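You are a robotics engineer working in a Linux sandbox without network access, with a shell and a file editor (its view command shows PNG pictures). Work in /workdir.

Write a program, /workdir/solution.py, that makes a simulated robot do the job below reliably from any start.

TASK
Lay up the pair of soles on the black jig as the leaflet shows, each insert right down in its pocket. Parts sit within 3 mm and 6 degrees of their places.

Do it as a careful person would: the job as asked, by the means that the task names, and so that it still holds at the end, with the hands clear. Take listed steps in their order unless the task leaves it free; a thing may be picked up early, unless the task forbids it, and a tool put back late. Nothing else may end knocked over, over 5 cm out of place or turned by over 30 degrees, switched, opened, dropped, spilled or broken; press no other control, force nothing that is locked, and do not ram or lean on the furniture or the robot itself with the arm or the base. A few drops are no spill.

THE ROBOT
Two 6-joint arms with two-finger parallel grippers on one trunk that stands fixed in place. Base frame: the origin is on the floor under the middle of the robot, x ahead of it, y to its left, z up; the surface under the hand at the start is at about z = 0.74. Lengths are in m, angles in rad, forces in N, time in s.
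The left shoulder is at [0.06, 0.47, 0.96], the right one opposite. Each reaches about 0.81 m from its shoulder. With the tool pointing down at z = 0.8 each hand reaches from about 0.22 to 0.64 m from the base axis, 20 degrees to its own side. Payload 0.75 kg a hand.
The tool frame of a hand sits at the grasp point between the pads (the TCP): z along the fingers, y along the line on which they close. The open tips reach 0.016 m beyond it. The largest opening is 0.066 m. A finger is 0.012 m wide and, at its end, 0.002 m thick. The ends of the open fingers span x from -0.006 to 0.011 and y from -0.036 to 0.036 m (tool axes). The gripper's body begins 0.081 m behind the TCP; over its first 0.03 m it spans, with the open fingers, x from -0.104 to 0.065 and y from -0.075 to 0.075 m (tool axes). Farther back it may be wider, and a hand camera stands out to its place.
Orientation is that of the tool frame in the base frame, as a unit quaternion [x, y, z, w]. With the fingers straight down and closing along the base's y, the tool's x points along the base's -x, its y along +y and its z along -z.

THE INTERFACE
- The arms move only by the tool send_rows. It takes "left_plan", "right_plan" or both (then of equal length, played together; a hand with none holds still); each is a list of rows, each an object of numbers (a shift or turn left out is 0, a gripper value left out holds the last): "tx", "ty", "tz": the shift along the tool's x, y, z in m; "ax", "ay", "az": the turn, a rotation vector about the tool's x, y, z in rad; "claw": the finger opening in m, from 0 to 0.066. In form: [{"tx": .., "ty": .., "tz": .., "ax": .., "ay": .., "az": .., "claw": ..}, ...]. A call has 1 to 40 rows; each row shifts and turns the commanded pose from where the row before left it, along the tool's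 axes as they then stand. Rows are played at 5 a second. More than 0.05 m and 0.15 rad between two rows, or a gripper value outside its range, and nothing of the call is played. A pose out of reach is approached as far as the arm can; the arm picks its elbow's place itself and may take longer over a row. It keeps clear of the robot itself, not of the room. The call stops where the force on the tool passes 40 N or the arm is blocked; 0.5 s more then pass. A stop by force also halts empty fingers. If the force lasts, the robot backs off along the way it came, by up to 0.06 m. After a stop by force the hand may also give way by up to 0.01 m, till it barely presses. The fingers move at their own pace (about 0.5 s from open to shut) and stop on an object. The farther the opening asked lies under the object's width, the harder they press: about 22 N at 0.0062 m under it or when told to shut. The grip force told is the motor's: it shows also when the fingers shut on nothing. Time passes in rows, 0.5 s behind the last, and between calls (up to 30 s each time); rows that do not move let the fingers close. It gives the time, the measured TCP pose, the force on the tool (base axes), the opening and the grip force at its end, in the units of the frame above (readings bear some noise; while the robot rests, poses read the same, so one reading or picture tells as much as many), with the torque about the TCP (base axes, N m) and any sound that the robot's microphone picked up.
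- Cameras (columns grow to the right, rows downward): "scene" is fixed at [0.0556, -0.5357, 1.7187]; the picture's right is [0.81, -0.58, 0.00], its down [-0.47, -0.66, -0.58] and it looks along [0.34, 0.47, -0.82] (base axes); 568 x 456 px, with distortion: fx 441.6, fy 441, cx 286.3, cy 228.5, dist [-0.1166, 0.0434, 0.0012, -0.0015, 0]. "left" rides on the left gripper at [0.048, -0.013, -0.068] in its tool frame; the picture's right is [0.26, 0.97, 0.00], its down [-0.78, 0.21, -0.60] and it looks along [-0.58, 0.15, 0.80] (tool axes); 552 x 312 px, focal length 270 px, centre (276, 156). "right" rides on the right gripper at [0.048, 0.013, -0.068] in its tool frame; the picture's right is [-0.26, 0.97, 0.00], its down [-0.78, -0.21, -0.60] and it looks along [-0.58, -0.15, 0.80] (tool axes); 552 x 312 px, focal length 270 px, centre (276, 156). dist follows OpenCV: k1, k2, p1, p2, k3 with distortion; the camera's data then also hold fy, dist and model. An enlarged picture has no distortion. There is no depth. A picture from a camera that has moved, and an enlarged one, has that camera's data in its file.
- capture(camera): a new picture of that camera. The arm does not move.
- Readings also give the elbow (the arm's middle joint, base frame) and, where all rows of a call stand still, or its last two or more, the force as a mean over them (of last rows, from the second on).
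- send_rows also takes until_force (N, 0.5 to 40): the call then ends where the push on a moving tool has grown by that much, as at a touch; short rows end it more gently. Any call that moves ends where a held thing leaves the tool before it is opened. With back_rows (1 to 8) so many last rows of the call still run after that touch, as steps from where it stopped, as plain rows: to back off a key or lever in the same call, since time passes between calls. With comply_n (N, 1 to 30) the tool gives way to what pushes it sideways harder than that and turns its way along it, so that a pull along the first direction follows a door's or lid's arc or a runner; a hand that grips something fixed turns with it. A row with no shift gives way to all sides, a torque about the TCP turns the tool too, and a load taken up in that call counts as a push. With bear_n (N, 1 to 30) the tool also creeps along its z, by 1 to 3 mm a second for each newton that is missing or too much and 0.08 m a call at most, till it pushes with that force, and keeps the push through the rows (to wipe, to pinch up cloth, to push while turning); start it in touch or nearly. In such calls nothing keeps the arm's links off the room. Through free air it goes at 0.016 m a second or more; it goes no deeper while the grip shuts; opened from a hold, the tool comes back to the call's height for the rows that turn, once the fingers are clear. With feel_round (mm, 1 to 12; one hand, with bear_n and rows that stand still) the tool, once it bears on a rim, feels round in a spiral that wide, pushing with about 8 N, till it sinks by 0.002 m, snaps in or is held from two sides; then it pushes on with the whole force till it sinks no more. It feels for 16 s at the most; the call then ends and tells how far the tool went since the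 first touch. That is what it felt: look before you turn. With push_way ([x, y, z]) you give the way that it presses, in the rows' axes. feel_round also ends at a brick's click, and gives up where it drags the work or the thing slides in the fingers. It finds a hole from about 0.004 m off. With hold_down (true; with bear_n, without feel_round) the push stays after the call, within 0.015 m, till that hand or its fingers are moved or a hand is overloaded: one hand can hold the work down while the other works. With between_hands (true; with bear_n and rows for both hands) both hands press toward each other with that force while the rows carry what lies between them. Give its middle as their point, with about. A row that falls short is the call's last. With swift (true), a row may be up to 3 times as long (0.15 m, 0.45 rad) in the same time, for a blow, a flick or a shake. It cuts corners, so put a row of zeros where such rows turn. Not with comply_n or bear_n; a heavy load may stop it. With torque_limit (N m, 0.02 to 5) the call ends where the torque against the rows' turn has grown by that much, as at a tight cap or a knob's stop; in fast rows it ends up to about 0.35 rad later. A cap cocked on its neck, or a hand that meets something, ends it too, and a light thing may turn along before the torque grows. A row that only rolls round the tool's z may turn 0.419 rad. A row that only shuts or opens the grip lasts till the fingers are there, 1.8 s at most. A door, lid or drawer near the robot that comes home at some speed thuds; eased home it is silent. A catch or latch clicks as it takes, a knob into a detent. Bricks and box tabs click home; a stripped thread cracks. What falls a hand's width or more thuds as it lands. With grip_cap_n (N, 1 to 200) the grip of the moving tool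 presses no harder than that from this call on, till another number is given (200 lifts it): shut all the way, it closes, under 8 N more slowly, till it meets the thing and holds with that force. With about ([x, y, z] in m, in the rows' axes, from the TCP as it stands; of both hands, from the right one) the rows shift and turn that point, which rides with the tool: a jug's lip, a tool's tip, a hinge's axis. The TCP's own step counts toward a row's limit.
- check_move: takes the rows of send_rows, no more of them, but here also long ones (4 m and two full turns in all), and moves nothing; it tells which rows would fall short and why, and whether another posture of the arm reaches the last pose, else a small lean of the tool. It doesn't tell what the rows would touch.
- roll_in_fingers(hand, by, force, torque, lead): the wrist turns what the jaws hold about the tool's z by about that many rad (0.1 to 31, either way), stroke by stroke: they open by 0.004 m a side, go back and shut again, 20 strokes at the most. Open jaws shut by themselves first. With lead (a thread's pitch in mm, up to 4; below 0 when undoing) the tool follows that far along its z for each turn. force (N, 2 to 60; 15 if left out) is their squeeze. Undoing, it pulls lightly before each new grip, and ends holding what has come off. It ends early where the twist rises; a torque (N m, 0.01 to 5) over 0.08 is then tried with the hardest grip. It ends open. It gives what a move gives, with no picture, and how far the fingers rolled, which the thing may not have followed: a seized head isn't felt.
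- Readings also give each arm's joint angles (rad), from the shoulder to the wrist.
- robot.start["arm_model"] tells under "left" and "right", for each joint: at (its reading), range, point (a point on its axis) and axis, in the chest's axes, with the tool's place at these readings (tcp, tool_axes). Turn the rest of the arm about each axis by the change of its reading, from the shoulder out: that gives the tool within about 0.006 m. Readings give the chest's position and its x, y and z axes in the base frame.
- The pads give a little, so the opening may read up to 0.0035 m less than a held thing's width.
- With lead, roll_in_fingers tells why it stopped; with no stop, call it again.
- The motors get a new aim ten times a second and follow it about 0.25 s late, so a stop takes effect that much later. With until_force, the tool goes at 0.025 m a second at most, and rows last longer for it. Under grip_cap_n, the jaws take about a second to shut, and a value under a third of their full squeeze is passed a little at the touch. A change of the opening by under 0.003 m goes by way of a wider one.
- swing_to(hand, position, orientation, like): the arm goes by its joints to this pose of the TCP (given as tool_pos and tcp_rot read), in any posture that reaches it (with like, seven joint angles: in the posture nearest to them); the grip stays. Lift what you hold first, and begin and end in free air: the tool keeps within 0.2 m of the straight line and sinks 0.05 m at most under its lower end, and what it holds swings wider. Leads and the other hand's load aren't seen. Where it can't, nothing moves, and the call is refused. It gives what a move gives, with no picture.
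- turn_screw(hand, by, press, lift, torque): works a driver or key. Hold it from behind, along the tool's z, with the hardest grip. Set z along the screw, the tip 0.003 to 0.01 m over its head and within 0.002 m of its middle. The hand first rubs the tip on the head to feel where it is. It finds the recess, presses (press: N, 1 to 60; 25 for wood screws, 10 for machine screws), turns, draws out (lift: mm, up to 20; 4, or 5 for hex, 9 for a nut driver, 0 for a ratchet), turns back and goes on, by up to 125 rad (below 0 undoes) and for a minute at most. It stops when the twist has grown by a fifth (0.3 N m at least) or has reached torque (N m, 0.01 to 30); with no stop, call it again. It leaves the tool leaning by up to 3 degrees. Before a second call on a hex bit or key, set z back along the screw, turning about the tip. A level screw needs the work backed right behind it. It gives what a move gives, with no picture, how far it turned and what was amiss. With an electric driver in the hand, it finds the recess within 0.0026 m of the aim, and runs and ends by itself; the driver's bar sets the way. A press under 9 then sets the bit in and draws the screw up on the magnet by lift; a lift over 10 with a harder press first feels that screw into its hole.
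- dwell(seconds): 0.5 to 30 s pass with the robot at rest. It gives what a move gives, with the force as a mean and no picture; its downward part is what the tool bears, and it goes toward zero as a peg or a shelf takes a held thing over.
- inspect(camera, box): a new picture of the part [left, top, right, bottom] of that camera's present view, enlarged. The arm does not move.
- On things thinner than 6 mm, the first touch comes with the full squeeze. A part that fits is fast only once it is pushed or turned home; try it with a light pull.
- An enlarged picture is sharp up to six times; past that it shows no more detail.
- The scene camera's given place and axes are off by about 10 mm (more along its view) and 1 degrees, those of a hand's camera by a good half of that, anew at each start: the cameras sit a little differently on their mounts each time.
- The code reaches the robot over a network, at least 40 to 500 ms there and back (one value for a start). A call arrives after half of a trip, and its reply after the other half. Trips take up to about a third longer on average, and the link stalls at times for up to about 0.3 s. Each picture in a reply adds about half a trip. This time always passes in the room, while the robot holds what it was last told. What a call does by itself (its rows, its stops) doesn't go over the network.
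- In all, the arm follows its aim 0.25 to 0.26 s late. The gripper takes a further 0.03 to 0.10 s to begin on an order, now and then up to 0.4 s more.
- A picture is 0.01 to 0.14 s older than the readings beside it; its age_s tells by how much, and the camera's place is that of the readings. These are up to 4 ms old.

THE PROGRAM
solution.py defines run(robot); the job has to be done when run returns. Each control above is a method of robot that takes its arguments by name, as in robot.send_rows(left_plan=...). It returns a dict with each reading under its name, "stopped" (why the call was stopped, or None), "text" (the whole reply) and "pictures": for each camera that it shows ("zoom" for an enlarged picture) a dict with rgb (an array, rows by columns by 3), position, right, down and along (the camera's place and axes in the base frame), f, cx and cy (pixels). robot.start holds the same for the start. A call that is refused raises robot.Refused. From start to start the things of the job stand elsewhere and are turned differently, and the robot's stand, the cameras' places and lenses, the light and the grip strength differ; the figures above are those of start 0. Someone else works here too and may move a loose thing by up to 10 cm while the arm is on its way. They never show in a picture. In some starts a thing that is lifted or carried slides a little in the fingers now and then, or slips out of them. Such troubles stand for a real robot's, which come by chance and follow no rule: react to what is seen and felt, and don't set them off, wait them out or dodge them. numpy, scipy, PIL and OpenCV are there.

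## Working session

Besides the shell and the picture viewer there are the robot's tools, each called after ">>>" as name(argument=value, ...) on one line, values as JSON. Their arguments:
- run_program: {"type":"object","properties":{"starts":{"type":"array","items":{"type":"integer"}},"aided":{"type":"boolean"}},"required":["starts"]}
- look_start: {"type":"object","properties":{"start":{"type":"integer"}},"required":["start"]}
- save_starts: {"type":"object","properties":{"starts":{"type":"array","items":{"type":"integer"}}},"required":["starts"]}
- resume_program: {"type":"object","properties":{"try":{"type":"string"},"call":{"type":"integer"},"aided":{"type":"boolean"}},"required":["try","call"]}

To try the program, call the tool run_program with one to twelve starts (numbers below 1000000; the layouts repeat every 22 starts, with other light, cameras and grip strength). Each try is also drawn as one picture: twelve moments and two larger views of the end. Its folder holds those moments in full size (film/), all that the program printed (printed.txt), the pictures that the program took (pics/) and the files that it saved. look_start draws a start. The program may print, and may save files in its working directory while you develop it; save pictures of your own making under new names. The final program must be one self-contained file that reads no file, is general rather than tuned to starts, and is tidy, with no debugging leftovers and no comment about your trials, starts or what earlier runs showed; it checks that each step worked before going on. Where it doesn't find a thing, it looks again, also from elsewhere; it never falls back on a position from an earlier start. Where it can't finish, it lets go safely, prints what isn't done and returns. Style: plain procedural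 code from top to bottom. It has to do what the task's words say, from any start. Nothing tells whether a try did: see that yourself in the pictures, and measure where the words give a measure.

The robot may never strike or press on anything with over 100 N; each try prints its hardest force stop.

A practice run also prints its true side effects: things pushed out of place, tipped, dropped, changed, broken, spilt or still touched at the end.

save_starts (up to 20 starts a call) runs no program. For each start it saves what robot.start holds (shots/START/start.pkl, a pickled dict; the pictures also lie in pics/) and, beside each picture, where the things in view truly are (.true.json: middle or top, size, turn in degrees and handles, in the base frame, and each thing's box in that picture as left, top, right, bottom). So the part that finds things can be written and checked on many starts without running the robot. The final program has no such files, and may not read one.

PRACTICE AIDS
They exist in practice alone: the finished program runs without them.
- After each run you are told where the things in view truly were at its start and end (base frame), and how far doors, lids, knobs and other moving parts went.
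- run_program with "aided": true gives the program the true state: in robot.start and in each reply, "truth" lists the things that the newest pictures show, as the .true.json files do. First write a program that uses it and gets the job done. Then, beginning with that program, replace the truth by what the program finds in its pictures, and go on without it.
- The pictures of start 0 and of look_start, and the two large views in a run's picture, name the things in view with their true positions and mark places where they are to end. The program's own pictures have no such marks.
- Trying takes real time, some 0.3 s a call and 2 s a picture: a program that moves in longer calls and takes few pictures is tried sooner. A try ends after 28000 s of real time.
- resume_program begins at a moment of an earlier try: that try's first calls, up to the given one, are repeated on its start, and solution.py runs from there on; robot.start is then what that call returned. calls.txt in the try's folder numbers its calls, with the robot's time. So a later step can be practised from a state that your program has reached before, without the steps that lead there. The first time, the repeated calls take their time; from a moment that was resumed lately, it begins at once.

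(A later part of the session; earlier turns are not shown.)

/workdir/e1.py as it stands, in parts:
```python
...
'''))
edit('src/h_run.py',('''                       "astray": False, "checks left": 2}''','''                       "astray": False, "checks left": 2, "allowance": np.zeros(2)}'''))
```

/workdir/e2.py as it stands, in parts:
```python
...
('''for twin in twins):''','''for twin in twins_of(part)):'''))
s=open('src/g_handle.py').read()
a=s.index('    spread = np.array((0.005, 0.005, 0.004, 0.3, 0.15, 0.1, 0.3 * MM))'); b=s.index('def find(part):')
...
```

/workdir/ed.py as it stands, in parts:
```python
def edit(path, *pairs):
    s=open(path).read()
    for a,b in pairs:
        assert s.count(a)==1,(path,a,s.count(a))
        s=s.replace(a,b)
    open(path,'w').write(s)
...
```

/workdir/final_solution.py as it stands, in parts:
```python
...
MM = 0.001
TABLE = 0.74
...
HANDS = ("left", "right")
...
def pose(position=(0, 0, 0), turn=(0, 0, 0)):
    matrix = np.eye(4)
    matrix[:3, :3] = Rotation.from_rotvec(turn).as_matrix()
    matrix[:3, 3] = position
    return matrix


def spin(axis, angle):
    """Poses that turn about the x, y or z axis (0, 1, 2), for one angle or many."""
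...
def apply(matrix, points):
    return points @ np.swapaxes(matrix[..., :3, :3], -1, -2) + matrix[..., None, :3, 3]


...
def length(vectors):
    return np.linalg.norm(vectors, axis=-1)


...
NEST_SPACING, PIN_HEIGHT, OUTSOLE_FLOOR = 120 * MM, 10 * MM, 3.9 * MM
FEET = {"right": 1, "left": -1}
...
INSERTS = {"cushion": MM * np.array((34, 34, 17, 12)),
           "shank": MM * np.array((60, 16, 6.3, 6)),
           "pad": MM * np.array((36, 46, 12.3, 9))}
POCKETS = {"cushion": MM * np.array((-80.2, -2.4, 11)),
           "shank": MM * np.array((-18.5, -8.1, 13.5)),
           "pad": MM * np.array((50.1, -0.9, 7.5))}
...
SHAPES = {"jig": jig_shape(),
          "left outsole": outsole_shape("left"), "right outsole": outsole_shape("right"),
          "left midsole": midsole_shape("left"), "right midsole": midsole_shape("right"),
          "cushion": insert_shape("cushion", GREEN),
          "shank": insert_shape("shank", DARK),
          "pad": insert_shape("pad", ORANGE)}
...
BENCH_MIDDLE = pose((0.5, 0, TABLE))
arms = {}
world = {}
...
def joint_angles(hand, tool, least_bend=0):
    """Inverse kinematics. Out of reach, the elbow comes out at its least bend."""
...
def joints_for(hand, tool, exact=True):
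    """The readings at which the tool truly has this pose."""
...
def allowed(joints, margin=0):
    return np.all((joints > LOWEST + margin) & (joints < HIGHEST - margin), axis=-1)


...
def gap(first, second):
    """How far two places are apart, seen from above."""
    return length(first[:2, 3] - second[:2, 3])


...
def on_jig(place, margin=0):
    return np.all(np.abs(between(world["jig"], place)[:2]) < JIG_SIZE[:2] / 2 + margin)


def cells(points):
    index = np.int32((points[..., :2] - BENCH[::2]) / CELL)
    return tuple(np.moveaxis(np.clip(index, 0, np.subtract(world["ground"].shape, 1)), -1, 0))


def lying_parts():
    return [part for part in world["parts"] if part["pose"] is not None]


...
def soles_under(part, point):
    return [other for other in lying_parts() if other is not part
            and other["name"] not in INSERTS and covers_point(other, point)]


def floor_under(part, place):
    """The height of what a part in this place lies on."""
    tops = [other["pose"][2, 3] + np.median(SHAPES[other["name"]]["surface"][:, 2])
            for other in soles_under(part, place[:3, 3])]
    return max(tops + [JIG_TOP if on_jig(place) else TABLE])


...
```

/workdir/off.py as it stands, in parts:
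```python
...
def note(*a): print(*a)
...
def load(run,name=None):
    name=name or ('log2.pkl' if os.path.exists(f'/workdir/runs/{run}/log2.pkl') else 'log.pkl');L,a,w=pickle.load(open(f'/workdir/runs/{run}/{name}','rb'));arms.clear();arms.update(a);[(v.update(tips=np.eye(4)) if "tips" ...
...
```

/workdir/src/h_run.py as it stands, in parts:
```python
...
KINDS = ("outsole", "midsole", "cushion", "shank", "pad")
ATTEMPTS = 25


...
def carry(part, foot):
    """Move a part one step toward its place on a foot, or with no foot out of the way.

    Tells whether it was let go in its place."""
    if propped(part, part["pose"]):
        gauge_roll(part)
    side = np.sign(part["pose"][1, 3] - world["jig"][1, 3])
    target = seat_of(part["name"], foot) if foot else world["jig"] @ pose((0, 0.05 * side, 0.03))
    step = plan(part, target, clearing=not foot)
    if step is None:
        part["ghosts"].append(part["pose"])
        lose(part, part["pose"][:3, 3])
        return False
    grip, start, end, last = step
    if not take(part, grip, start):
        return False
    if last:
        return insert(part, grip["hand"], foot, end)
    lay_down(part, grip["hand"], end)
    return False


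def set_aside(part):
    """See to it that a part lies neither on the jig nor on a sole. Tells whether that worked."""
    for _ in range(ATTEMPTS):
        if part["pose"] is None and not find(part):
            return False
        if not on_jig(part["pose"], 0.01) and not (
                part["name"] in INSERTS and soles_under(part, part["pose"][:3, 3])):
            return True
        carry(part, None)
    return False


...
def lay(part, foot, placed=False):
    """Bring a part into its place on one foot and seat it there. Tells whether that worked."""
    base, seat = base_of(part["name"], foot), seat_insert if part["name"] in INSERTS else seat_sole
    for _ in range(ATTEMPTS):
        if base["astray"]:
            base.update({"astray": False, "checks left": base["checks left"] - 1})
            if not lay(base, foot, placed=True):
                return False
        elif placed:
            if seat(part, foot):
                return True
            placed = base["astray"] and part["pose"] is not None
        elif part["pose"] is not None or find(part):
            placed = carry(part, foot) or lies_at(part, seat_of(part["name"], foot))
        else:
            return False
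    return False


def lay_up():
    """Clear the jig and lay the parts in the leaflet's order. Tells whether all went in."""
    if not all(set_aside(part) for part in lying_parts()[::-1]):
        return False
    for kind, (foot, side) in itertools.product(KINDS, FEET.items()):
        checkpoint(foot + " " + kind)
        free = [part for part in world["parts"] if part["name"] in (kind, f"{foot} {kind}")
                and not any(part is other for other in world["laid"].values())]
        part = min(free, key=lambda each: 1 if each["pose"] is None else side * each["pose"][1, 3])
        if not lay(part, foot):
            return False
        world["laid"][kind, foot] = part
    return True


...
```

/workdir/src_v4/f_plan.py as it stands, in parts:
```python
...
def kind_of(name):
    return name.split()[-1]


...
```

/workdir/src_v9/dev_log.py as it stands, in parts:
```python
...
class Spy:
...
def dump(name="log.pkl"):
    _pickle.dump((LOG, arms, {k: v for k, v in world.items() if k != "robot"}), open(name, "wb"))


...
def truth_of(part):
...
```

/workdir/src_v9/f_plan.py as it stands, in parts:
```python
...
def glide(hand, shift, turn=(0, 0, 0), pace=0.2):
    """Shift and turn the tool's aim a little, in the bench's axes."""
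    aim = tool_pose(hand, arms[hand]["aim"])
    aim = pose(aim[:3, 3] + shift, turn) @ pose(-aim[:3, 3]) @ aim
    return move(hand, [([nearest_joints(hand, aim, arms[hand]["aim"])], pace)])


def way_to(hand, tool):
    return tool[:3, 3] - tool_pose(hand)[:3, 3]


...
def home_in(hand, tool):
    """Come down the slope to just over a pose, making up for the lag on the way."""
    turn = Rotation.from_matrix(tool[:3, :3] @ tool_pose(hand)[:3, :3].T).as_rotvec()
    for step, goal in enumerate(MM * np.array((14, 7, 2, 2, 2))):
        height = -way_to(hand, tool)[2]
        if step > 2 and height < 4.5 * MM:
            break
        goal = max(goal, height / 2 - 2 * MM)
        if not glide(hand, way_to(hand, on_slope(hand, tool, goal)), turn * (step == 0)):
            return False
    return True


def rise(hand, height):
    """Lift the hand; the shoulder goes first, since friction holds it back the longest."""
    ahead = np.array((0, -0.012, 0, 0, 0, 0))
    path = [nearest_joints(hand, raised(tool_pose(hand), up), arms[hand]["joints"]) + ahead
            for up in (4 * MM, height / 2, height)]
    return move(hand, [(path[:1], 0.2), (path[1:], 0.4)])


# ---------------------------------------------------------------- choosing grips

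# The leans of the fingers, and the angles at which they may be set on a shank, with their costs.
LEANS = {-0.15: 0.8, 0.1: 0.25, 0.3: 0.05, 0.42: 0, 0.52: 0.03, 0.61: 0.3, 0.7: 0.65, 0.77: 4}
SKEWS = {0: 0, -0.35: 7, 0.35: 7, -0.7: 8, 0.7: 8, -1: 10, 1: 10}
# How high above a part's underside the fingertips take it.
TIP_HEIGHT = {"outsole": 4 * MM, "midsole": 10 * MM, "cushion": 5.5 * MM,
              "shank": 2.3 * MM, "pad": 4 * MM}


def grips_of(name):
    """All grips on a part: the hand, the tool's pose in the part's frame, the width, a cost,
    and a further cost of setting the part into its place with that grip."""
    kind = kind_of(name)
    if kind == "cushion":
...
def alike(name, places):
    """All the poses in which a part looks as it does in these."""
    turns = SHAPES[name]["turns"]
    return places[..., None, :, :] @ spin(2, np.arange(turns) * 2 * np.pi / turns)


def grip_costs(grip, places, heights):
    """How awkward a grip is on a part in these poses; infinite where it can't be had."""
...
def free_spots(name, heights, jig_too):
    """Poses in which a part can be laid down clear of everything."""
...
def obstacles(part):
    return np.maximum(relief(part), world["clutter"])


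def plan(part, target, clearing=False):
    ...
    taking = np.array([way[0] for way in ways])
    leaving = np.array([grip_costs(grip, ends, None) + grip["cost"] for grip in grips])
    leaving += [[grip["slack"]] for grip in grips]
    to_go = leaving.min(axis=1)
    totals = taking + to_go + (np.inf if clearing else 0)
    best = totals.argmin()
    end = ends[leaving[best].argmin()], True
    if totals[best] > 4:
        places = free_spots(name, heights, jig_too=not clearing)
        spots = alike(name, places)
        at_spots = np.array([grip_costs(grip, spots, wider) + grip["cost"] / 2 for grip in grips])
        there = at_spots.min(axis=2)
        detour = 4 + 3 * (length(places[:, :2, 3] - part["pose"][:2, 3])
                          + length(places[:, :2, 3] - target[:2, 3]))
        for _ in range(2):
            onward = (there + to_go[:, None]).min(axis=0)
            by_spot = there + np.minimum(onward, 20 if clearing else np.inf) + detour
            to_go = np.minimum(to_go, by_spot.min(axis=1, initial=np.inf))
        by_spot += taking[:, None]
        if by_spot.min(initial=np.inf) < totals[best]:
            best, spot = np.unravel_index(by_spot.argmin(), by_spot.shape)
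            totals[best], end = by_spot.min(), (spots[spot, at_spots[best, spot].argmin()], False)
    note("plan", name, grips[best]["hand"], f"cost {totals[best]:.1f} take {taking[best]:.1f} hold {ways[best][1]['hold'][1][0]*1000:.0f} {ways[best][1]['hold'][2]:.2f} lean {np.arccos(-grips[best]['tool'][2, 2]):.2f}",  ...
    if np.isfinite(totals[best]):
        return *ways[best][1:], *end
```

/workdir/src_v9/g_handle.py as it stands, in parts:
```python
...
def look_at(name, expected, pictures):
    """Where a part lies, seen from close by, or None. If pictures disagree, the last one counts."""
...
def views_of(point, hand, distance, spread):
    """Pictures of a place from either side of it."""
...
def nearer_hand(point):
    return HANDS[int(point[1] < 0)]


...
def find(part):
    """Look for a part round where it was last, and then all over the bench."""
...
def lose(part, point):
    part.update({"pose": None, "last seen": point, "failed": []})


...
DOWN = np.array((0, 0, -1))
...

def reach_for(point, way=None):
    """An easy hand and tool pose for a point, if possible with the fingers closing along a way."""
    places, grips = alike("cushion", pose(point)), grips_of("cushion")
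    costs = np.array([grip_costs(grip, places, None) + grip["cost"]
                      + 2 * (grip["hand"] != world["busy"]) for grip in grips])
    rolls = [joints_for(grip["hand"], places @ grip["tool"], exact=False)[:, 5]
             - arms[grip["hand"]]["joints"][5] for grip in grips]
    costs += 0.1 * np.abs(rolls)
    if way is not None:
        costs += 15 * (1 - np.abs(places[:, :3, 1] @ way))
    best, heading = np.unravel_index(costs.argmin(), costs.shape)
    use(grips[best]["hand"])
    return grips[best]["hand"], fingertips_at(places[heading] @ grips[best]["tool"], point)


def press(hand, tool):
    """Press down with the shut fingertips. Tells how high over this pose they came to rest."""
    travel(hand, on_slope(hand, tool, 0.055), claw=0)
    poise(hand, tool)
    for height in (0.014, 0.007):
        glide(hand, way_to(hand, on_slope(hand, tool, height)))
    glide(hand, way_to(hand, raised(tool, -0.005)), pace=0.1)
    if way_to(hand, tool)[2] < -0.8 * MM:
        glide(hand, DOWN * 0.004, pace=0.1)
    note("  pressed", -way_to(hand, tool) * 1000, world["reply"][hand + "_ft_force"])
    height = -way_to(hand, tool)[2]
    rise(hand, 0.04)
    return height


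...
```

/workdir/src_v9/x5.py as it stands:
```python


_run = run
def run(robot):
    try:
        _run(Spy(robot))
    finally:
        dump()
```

```bash
cd /workdir && python - <<'EOF'
from ed import *
edit('src/f_plan.py',
('''        places = free_spots(name, heights, jig_too=not clearing)
''','''        places = free_spots(name, heights, jig_too=not clearing)
        places = places[length((places - part["pose"])[:, :2, 3]) >= CLEAR_OF * clearing]
'''),
('''            "shank": 2.3 * MM, "pad": 4 * MM}
''','''            "shank": 2.3 * MM, "pad": 4 * MM}
# How far a part is moved at least to get it out of the way.
CLEAR_OF = 0.08
'''),
('''    if np.isfinite(totals[best]):
        return *ways[best][1:], *end
''','''    if np.isfinite(totals[best]):
        return *ways[best][1:], *end


def way_out(part):
    """The shift that slides a part, past everything else, to where it is easy to grip."""
    name, place, heights = part["name"], part["pose"], obstacles(part)
    ways = spin(2, np.arange(16) * np.pi / 8)[:, :3, 0]
    shifts = np.concatenate([distance * ways for distance in (0.03, 0.05, 0.08)])
    ends = alike(name, np.array([pose(shift) @ place for shift in shifts]))
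    wider = ndimage.maximum_filter(heights, 9)
    costs = np.min([grip_costs(grip, ends, wider) + grip["cost"] for grip in grips_of(name)],
                   axis=(0, 2))
    rim = apply(place, 0.9 * SHAPES[name]["top"])
    swept = np.linspace(rim, rim + shifts[:, None], 9)
    bumps = np.abs(heights[cells(swept)] - floor_under(part, place)) > 2 * MM
    outward = np.abs(ends[:, 0, 0, 3] - BENCH_MIDDLE[0, 3])
    costs = np.minimum(costs, 20) + 200 * bumps.mean(axis=(0, 2)) + 30 * outward
    return shifts[np.argmin(costs + 20 * length(shifts))]
'''))
edit('src/g_handle.py',
('''def reach_for(point, way=None):
    """An easy hand and tool pose for a point, if possible with the fingers closing along a way."""
    places, grips = alike("cushion", pose(point)), grips_of("cushion")
    costs = np.array([grip_costs(grip, places, None) + grip["cost"]
''','''def reach_for(point, way=None, heights=None):
    """An easy hand and tool pose for a point, if possible with the fingers closing along a way."""
    places = alike("cushion", pose(point + DOWN * TIP_HEIGHT["cushion"]))
    grips = [dict(grip, opening=0) for grip in grips_of("cushion")]
    costs = np.array([grip_costs(grip, places, heights) + grip["cost"]
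'''),
('''def press(hand, tool):
    """Press down with the shut fingertips. Tells how high over this pose they came to rest."""
''','''def press(hand, tool, strokes=()):
    """Press down with the shut fingertips, and draw them along by any strokes.

    Tells how high over this pose they came to rest."""
'''),
('''    height = -way_to(hand, tool)[2]
    rise(hand, 0.04)
    return height
''','''    height = -way_to(hand, tool)[2]
    for stroke in strokes:
        glide(hand, stroke, pace=0.1)
        note("  stroke", -way_to(hand, tool) * 1000, world["reply"][hand + "_ft_force"])
    rise(hand, 0.04)
    return height


def drag(part):
    """Slide a part that can't be gripped where it lies: by its top, or a sole by a hollow."""
    name, point = part["name"], part["pose"][:3, 3]
    world["tag"] = "drag"
    pictures = views_of(point, nearer_hand(point), 0.2, 0.03)
    seen = look_at(name, part["pose"], pictures) if pictures else None
    if seen is None:
        part["ghosts"].append(part["pose"])
        lose(part, point)
        return
    part["pose"] = seen
    if name in INSERTS:
        spots = np.array([(0, 0, INSERTS[name][3])])
    else:
        spots = np.array([POCKETS["cushion"], POCKETS["pad"]]) * (1, FEET[name.split()[0]], 1)
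        spots[:, 2] = OUTSOLE_FLOOR if kind_of(name) == "outsole" else spots[:, 2]
    shift, spot = way_out(part), min(apply(seen, spots), key=lambda each: each[0])
    note("DRAG", name, seen[:3, 3], shift, spot, truth_of(part))
    hand, tool = reach_for(spot, heights=ndimage.maximum_filter(obstacles(part), 3))
    if allowed(joints_for(hand, tool), -0.08):
        press(hand, tool, [shift / 3] * 3)
    lose(part, point + shift)
'''))
edit('src/h_run.py',
('''    if step is None:
        part["ghosts"].append(part["pose"])
        lose(part, part["pose"][:3, 3])
        return False
''','''    if step is None or len(part["failed"]) >= GRIP_ATTEMPTS:
        drag(part)
        return False
'''),
('''ATTEMPTS = 25
''','''ATTEMPTS, GRIP_ATTEMPTS = 30, 4
'''),
('''def set_aside(part):
    """See to it that a part lies neither on the jig nor on a sole. Tells whether that worked."""
''','''def set_aside(part, away_from=None):
    """See to it that a part lies not on the jig, on a sole or at a place. Tells if that worked."""
'''),
('''        if not on_jig(part["pose"], 0.01) and not (
                part["name"] in INSERTS and soles_under(part, part["pose"][:3, 3])):
            return True
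        carry(part, None)
    return False
''','''        on_sole = part["name"] in INSERTS and soles_under(part, part["pose"][:3, 3])
        near = away_from is not None and gap(part["pose"], away_from) < CLEAR_OF / 2
        if not (on_jig(part["pose"], 0.01) or on_sole or near):
            return True
        carry(part, None)
    return False


def not_laid(parts):
    return [part for part in parts if not any(part is other for other in world["laid"].values())]


def uncover(part):
    """Look for a part under the loose inserts, first under those with clutter round them."""
    clutter = ndimage.gaussian_filter(np.float32(world["clutter"] > TABLE), 8)
    inserts = [other for other in not_laid(lying_parts()) if other["name"] in INSERTS]
    for other in sorted(inserts, key=lambda each: -clutter[cells(each["pose"][:3, 3])]):
        place = other["pose"]
        note("UNCOVER", other["name"], place[:3, 3])
        set_aside(other, away_from=place)
        lose(part, place[:3, 3])
        if find(part):
            return True
    return False
'''),
('''        elif part["pose"] is not None or find(part):
''','''        elif part["pose"] is not None or find(part) or uncover(part):
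'''),
('''        free = [part for part in world["parts"] if part["name"] in (kind, f"{foot} {kind}")
                and not any(part is other for other in world["laid"].values())]
''','''        free = not_laid(part for part in world["parts"] if part["name"] in (kind, f"{foot} {kind}"))
'''))
EOF
cat > t62.py <<'EOF'
from off import *
import off
L=load('036_start11')
part=world['parts'][0]
print(way_out(part))
L=load('036_start13')
part=world['parts'][5]
print(way_out(part))
for p in world['parts']:
    if p['pose'] is not None: print(p['name'],way_out(p))
EOF
python t62.py
cat > src/x17.py <<'EOF'


def resume(robot, path):
    spy = Spy(robot)
    a, w = _pickle.load(open(path, 'rb'))
    arms.update(a); world.update(w); world["robot"] = spy
    for hand in HANDS:
        tool = pose(robot.start[hand + "_tool_pos"], Rotation.from_quat(robot.start[hand + "_tcp_rot"]).as_rotvec())
        arms[hand]["joints"] = arms[hand]["aim"] = joint_angles(hand, tool)
        arms[hand]["width"] = robot.start[hand + "_width"]
    return spy
def run(robot):
    resume(robot, '/workdir/runs/036_start13/state129.pkl')
    try:
        for i in (5, 4, 6, 2, 0):
            part = world["parts"][i]
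            drag(part)
            note("FOUND", find(part), part["pose"] is not None and truth_of(part))
    finally:
        dump()
EOF
./mk.sh x17.py
```

```text
[-0.08  0.    0.  ]
[0.0462 0.0191 0.    ]
left outsole [-0.05  0.    0.  ]
right outsole [-0.08  0.    0.  ]
left midsole [-0.0739  0.0306  0.    ]
right midsole [-0.08  0.    0.  ]
cushion [0.08 0.   0.  ]
shank [0.0462 0.0191 0.    ]
pad [0.05 0.   0.  ]
cushion [0.08 0.   0.  ]
shank [0.08 0.   0.  ]
2019 ../solution.py
```

>>> resume_program(try="036_start13", call=129, aided=true)

```text
start 13: the program ran to its end; ended at 636 s after 106 calls; force stops 0; side effects: none; picture: runs/037_start13/film.png
truly, at the start (base frame, m): left-foot outsole middle [0.56, 0.191, 0.749], turned 1.0 degrees; left-foot midsole middle [0.606, -0.271, 0.752], turned 163.0 degrees; heel cushion middle [0.346, 0.186, 0.746], turned -8.0 degrees; arch shank middle [0.435, 0.087, 0.743], turned 178.0 degrees; forefoot pad middle [0.358, -0.4, 0.744], turned 93.0 degrees; right-foot outsole middle [0.585, 0.353, 0.749], turned 147.0 degrees; right-foot midsole middle [0.587, -0.462, 0.752], turned -143.0 degrees; heel cushion middle [0.387, 0.365, 0.746], turned 80.0 degrees; arch shank middle [0.358, -0.379, 0.751], turned -46.0 degrees; forefoot pad middle [0.416, -0.237, 0.744], turned -57.0 degrees; shank rest middle [0.348, 0.01, 0.745], turned -90.0 degrees; shank rest middle [0.348, -0.11, 0.745], turned -90.0 degrees
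truly, at the end (base frame, m): left-foot outsole middle [0.538, 0.193, 0.749], turned 0.0 degrees; heel cushion middle [0.382, 0.264, 0.746], turned -15.0 degrees; arch shank middle [0.474, 0.097, 0.743], turned 177.0 degrees; forefoot pad middle [0.358, -0.4, 0.744], turned 93.0 degrees; right-foot outsole middle [0.585, 0.353, 0.749], turned 147.0 degrees; right-foot midsole middle [0.587, -0.462, 0.752], turned -143.0 degrees; heel cushion middle [0.387, 0.365, 0.746], turned 80.0 degrees; arch shank middle [0.358, -0.379, 0.751], turned -46.0 degrees; forefoot pad middle [0.46, -0.231, 0.744], turned -55.0 degrees; shank rest middle [0.348, -0.11, 0.745], turned -90.0 degrees; shank rest middle [0.348, 0.01, 0.745], turned -90.0 degrees; parts bin middle [0.851, 0.375, 0.802], turned -88.0 degrees
```

```bash
cd /workdir && cat runs/037_start13/notes.txt | cut -c1-260
```

```text
330.9   look shank 2 [(np.float64(1.0), np.float64(2.0), True), (np.float64(1.0), np.float64(2.0), True), (np.float64(1.0), np.float64(2.0), True)]
330.9 DRAG shank [0.4374 0.0826 0.7398] [0.0462 0.0191 0.    ] [0.4373 0.0826 0.7458] {'centre': [0.435, 0.087, 0.743], 'yaw': 178.0, 'tilt': 0, 'foot_top_z': [0.74, 0.746]}
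343.8   pressed [ 2.3602 -2.536   1.1793] [-5.6, 2.6, 16.6]
345.8   stroke [10.7603 -2.4904  1.0885] [-10.9, 6.5, 15.8]
347.8   stroke [23.1688 -0.3096  1.4793] [-9.6, 2.9, 13.9]
349.8   stroke [39.2743  5.9921  1.4072] [-10.1, 3.2, 11.6]
376.5 likeliest shank [0.87, 0.56, 0.3, 0.2] [array([0.4769, 0.092 , 0.74  ])]
376.5 FOUND True {'centre': [0.474, 0.097, 0.743], 'yaw': 177.0, 'tilt': 0, 'foot_top_z': [0.74, 0.746]}
402.2   look cushion 2 [(np.float64(1.0), np.float64(2.0), True), (np.float64(1.0), np.float64(2.0), True), (np.float64(1.0), np.float64(2.0), True)]
402.2 DRAG cushion [0.3507 0.1818 0.7385] [0.08 0.   0.  ] [0.3507 0.1818 0.7505] {'centre': [0.346, 0.186, 0.746], 'yaw': -8.0, 'tilt': 0, 'foot_top_z': [0.74, 0.752]}
414.2   pressed [-0.2668  1.0734 -5.6306] [-0.1, 0.7, 4.9]
416.8   stroke [23.1266  1.7637 -8.0411] [-7.7, 4.9, 2.8]
419.4   stroke [49.4556  2.4584 -8.2069] [-7.9, 4.4, 3.3]
422.0   stroke [74.0516  1.7337 -8.0515] [-8.8, 5.7, 2.4]
447.7 likeliest cushion [0.72, 0.46, 0.3, 0.17] [array([0.3869, 0.2593, 0.74  ])]
447.7 FOUND True {'centre': [0.382, 0.264, 0.746], 'yaw': -15.0, 'tilt': 0, 'foot_top_z': [0.74, 0.752]}
483.3   look pad 2 [(np.float64(1.0), np.float64(2.0), True), (np.float64(1.0), np.float64(2.0), True), (np.float64(1.0), np.float64(2.0), True)]
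483.3 DRAG pad [ 0.4152 -0.2414  0.7399] [0.05 0.   0.  ] [ 0.4152 -0.2414  0.7489] {'centre': [0.416, -0.237, 0.744], 'yaw': -57.0, 'tilt': 0, 'foot_top_z': [0.74, 0.749]}
495.8   pressed [2.386  1.3253 0.3509] [-1.9, 0.0, 13.6]
497.8   stroke [14.7038  3.7432  0.1919] [-7.5, -4.6, 13.1]
499.8   stroke [31.3188  4.9489  0.1854] [-7.6, -4.2, 11.8]
501.8   stroke [48.0164  5.1285  0.3939] [-8.9, -4.3, 12.2]
527.1 likeliest pad [0.95, 0.62, 0.3, 0.21] [array([ 0.4622, -0.2376,  0.74  ])]
527.1 FOUND True {'centre': [0.464, -0.232, 0.744], 'yaw': -57.0, 'tilt': 0, 'foot_top_z': [0.74, 0.749]}
533.6   look left midsole 2 [(np.float64(1.0), np.float64(1.42), True)]
533.6 DRAG left midsole [ 0.6031 -0.2761  0.7395] [-0.0277 -0.0115  0.    ] [ 0.5553 -0.2613  0.747 ] {'centre': [0.606, -0.271, 0.752], 'yaw': 163.0, 'tilt': 0, 'foot_top_z': [0.74, 0.763]}
544.0   pressed [1.0433 0.9169 0.0071] [-9.7, -5.4, 12.9]
545.8   stroke [-2.5349 -0.41    0.2793] [11.9, 4.7, 6.6]
547.6   stroke [-11.5878  -3.8118   0.1324] [10.7, 5.6, 5.3]
549.4   stroke [-21.3119  -7.4311   0.1827] [9.4, 4.6, 5.6]
575.8 likeliest left midsole [0.8, 0.3, 0.17, 0.16] [array([ 0.5827, -0.2826,  0.7392])]
575.8 FOUND True {'centre': [0.585, -0.278, 0.752], 'yaw': 162.0, 'tilt': 0, 'foot_top_z': [0.74, 0.763]}
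592.9   look left outsole 2 [(np.float64(0.99), np.float64(1.23), True)]
592.9 DRAG left outsole [0.5638 0.184  0.7407] [-0.05  0.    0.  ] [0.4836 0.1863 0.7448] {'centre': [0.56, 0.191, 0.749], 'yaw': 1.0, 'tilt': 0, 'foot_top_z': [0.74, 0.759]}
603.6   pressed [-0.1683 -0.5411  0.5099] [-4.7, 2.5, 15.6]
605.6   stroke [-4.6491  1.0128  0.6321] [14.0, -7.5, 5.9]
607.6   stroke [-18.9277   5.3724   0.4798] [14.5, -5.6, 5.6]
609.6   stroke [-34.345    6.6902   0.7467] [15.2, -4.9, 5.2]
635.9 likeliest left outsole [0.6, 0.3, 0.05, 0.03] [array([0.5429, 0.1856, 0.7397])]
635.9 FOUND True {'centre': [0.538, 0.193, 0.749], 'yaw': 0.0, 'tilt': 0, 'foot_top_z': [0.74, 0.759]}
```

```bash
cd /workdir && python - <<'EOF'
from ed import *
edit('src/f_plan.py',
('''    costs = np.minimum(costs, 20) + 200 * bumps.mean(axis=(0, 2)) + 30 * outward
''','''    costs = np.minimum(costs, 20 + 100 * outward) + 200 * bumps.mean(axis=(0, 2))
'''))
edit('src/g_handle.py',
('''def press(hand, tool, strokes=()):
    """Press down with the shut fingertips, and draw them along by any strokes.
''','''def press(hand, tool, shifts=()):
    """Press down with the shut fingertips, and draw them along to any shifts from there.
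'''),
('''    for stroke in strokes:
        glide(hand, stroke, pace=0.1)
''','''    for shift in shifts:
        glide(hand, (way_to(hand, tool) + shift) * (1, 1, 0), pace=0.1)
'''),
('''[shift / 3] * 3)''','''np.outer((0.25, 0.5, 0.75, 1), shift))'''))
EOF
python t62.py; ./mk.sh x5.py
```

```text
[-0.0212  0.0212  0.    ]
[0.0212 0.0212 0.    ]
left outsole [0.03 0.   0.  ]
right outsole [-0.0115 -0.0277  0.    ]
left midsole [0.03 0.   0.  ]
right midsole [0.03 0.   0.  ]
cushion [0.03 0.   0.  ]
shank [0.0212 0.0212 0.    ]
pad [0.03 0.   0.  ]
cushion [0.03 0.   0.  ]
shank [0.03 0.   0.  ]
2007 ../solution.py
```

>>> run_program(starts=[11,13,33,35], aided=true)

```text
start 11: the program ran to its end; ended at 2568 s after 1261 calls; force stops 0; side effects: none; picture: runs/038_start11/film.png
truly, at the start (base frame, m): left-foot outsole middle [0.596, 0.137, 0.749], turned -163.0 degrees; left-foot midsole middle [0.553, -0.288, 0.752], turned -177.0 degrees; heel cushion middle [0.408, 0.141, 0.746], turned -82.0 degrees; arch shank middle [0.329, -0.205, 0.743], turned -84.0 degrees; forefoot pad middle [0.352, -0.207, 0.748], turned -44.0 degrees; right-foot outsole middle [0.54, 0.342, 0.749], turned -27.0 degrees; right-foot midsole middle [0.59, -0.436, 0.752], turned -173.0 degrees; heel cushion middle [0.386, 0.303, 0.746], turned 80.0 degrees; arch shank middle [0.456, -0.103, 0.755], turned -100.0 degrees; forefoot pad middle [0.366, -0.384, 0.744], turned 86.0 degrees; shank rest middle [0.348, 0.01, 0.745], turned -90.0 degrees; shank rest middle [0.348, -0.11, 0.745], turned -90.0 degrees
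truly, at the end (base frame, m): left-foot outsole middle [0.531, 0.01, 0.761], turned 0.0 degrees; left-foot midsole middle [0.53, 0.01, 0.768], turned 0.0 degrees; heel cushion middle [0.452, -0.113, 0.773], turned 30.0 degrees; arch shank middle [0.512, 0.016, 0.773], turned -179.0 degrees; forefoot pad middle [0.581, 0.01, 0.768], turned 0.0 degrees; right-foot outsole middle [0.531, -0.11, 0.761], turned 0.0 degrees; right-foot midsole middle [0.532, -0.111, 0.768], turned 0.0 degrees; heel cushion middle [0.451, 0.01, 0.773], turned -31.0 degrees; arch shank middle [0.514, -0.118, 0.773], turned -180.0 degrees; forefoot pad middle [0.582, -0.111, 0.768], turned 0.0 degrees; shank rest middle [0.348, -0.11, 0.745], turned -90.0 degrees; shank rest middle [0.348, 0.01, 0.745], turned -90.0 degrees

start 13: the program ran to its end; ended at 1490 s after 707 calls; force stops 0; side effects: none; picture: runs/038_start13/film.png
truly, at the start (base frame, m): left-foot outsole middle [0.56, 0.191, 0.749], turned 1.0 degrees; left-foot midsole middle [0.606, -0.271, 0.752], turned 163.0 degrees; heel cushion middle [0.346, 0.186, 0.746], turned -8.0 degrees; arch shank middle [0.435, 0.087, 0.743], turned 178.0 degrees; forefoot pad middle [0.358, -0.4, 0.744], turned 93.0 degrees; right-foot outsole middle [0.585, 0.353, 0.749], turned 147.0 degrees; right-foot midsole middle [0.587, -0.462, 0.752], turned -143.0 degrees; heel cushion middle [0.387, 0.365, 0.746], turned 80.0 degrees; arch shank middle [0.358, -0.379, 0.751], turned -46.0 degrees; forefoot pad middle [0.416, -0.237, 0.744], turned -57.0 degrees; shank rest middle [0.348, 0.01, 0.745], turned -90.0 degrees; shank rest middle [0.348, -0.11, 0.745], turned -90.0 degrees
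truly, at the end (base frame, m): left-foot outsole middle [0.532, 0.011, 0.761], turned 0.0 degrees; left-foot midsole middle [0.532, 0.012, 0.768], turned 0.0 degrees; heel cushion middle [0.452, -0.114, 0.773], turned 132.0 degrees; arch shank middle [0.514, 0.02, 0.773], turned 180.0 degrees; forefoot pad middle [0.583, 0.012, 0.768], turned 0.0 degrees; right-foot outsole middle [0.531, -0.112, 0.761], turned 0.0 degrees; right-foot midsole middle [0.532, -0.112, 0.768], turned 0.0 degrees; arch shank middle [0.514, -0.119, 0.773], turned -180.0 degrees; forefoot pad middle [0.582, -0.111, 0.768], turned -179.0 degrees; shank rest middle [0.348, -0.11, 0.745], turned -90.0 degrees; shank rest middle [0.348, 0.01, 0.745], turned -90.0 degrees

start 33: the program ran to its end; ended at 461 s after 200 calls; force stops 0; side effects: none; picture: runs/038_start33/film.png
truly, at the start (base frame, m): left-foot outsole middle [0.596, 0.137, 0.749], turned -163.0 degrees; left-foot midsole middle [0.553, -0.288, 0.752], turned -177.0 degrees; heel cushion middle [0.408, 0.141, 0.746], turned -82.0 degrees; arch shank middle [0.329, -0.205, 0.743], turned -84.0 degrees; forefoot pad middle [0.352, -0.207, 0.748], turned -44.0 degrees; right-foot outsole middle [0.54, 0.342, 0.749], turned -27.0 degrees; right-foot midsole middle [0.59, -0.436, 0.752], turned -173.0 degrees; heel cushion middle [0.386, 0.303, 0.746], turned 80.0 degrees; arch shank middle [0.456, -0.103, 0.755], turned -100.0 degrees; forefoot pad middle [0.366, -0.384, 0.744], turned 86.0 degrees; shank rest middle [0.348, 0.01, 0.745], turned -90.0 degrees; shank rest middle [0.348, -0.11, 0.745], turned -90.0 degrees
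truly, at the end (base frame, m): left-foot outsole middle [0.596, 0.137, 0.749], turned -163.0 degrees; left-foot midsole middle [0.553, -0.288, 0.752], turned -177.0 degrees; arch shank middle [0.329, -0.205, 0.743], turned -84.0 degrees; forefoot pad middle [0.352, -0.207, 0.748], turned -44.0 degrees; right-foot outsole middle [0.54, 0.342, 0.749], turned -27.0 degrees; right-foot midsole middle [0.59, -0.436, 0.752], turned -173.0 degrees; heel cushion middle [0.386, 0.303, 0.746], turned 80.0 degrees; arch shank middle [0.456, -0.103, 0.755], turned -100.0 degrees; forefoot pad middle [0.366, -0.384, 0.744], turned 86.0 degrees; shank rest middle [0.348, -0.11, 0.745], turned -90.0 degrees; shank rest middle [0.348, 0.01, 0.745], turned -90.0 degrees
Not done: the right outsole is not in its place.
Not done: the left outsole is not in its place.
Not done: the right midsole is not in its place.
Not done: the left midsole is not in its place.
Not done: the right cushion is not in its place.
Not done: the left cushion is not in its place.
Not done: the right shank is not in its place.
Not done: the left shank is not in its place.
Not done: the right pad is not in its place.
Not done: the left pad is not in its place.

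start 35: the program ran to its end; ended at 1508 s after 729 calls; force stops 0; side effects: none; picture: runs/038_start35/film.png
truly, at the start (base frame, m): left-foot outsole middle [0.56, 0.191, 0.749], turned 1.0 degrees; left-foot midsole middle [0.605, -0.271, 0.752], turned 163.0 degrees; heel cushion middle [0.347, 0.186, 0.746], turned -8.0 degrees; arch shank middle [0.435, 0.087, 0.743], turned 178.0 degrees; forefoot pad middle [0.357, -0.4, 0.744], turned 93.0 degrees; right-foot outsole middle [0.585, 0.353, 0.749], turned 147.0 degrees; right-foot midsole middle [0.587, -0.462, 0.752], turned -143.0 degrees; heel cushion middle [0.387, 0.365, 0.746], turned 80.0 degrees; arch shank middle [0.358, -0.379, 0.751], turned -46.0 degrees; forefoot pad middle [0.416, -0.238, 0.744], turned -57.0 degrees; shank rest middle [0.348, 0.01, 0.745], turned -90.0 degrees; shank rest middle [0.348, -0.11, 0.745], turned -90.0 degrees
truly, at the end (base frame, m): left-foot outsole middle [0.531, 0.011, 0.761], turned 1.0 degrees; left-foot midsole middle [0.53, 0.011, 0.768], turned 1.0 degrees; heel cushion middle [0.451, -0.112, 0.773], turned -107.0 degrees; arch shank middle [0.512, 0.018, 0.773], turned -179.0 degrees; forefoot pad middle [0.58, 0.012, 0.768], turned 1.0 degrees; right-foot outsole middle [0.531, -0.11, 0.761], turned 0.0 degrees; right-foot midsole middle [0.53, -0.11, 0.768], turned 0.0 degrees; heel cushion middle [0.45, 0.012, 0.773], turned 28.0 degrees; arch shank middle [0.513, -0.117, 0.773], turned 0.0 degrees; forefoot pad middle [0.58, -0.11, 0.768], turned -180.0 degrees; shank rest middle [0.348, -0.11, 0.745], turned -90.0 degrees; shank rest middle [0.348, 0.01, 0.745], turned -90.0 degrees
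```

```bash
cd /workdir; cat runs/038_start33/printed.txt | head -3; cut -c1-220 runs/038_start33/notes.txt | tail -50
```

```text
Not done: the right outsole is not in its place.
Not done: the left outsole is not in its place.
Not done: the right midsole is not in its place.
79.5 calibrated left 9
79.5 fingertips left 1.0 [-0.8918  0.051   1.4783  0.1225  0.1067  0.0165]
112.5 rms 12 0.1942835007320254
159.1 calibrated right 9
159.1 fingertips right 1.0 [-0.2346  0.0469  0.7065  0.4611  0.0882 -0.7114]
159.1 likeliest left outsole [0.64, 0.3, 0.19, 0.14] [array([0.6038, 0.1326, 0.7398])]
159.1 likeliest right outsole [0.76, 0.3, 0.07, 0.06] [array([0.5509, 0.3377, 0.7395])]
159.1 likeliest left midsole [0.84, 0.45, 0.3, 0.26] [array([ 0.5574, -0.2915,  0.7395])]
159.1 likeliest right midsole [0.86, 0.3, 0.23, 0.12] [array([ 0.5933, -0.441 ,  0.7396])]
159.1 likeliest cushion [0.79, 0.75, 0.44, 0.33] [array([0.416 , 0.1373, 0.74  ])]
159.1 likeliest shank [0.88, 0.54, 0.44, 0.36] [array([ 0.4621, -0.1071,  0.752 ])]
159.1 likeliest pad [0.95, 0.93, 0.55, 0.49] [array([ 0.3575, -0.2102,  0.74  ])]
159.1 likeliest cushion [0.75, 0.44, 0.33, 0.3] [array([0.3947, 0.301 , 0.74  ])]
159.1 likeliest shank [0.3, 0.17, 0.11, 0.1] [False]
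159.1 likeliest pad [0.93, 0.49, 0.47, 0.3] [array([ 0.369 , -0.3877,  0.74  ])]
246.6 likeliest shank [0.25] [False]
300.1 likeliest shank [0.25, 0.15, 0.13] [array([0.4357, 0.0101, 0.752 ])]
300.1 CHECKPOINT 130 ready
300.1 plan shank left cost 7.0 take 0.0 hold 7 0.00 lean 0.42 False [0.35 0.1  0.74] 1.83
322.4   look shank 1 [(np.float64(0.31), np.float64(1.0), True)]
345.4 likeliest shank [0.3] [False]
396.3 likeliest shank [0.25] [False]
450.1 likeliest shank [0.15, 0.14, 0.08] [False]
```

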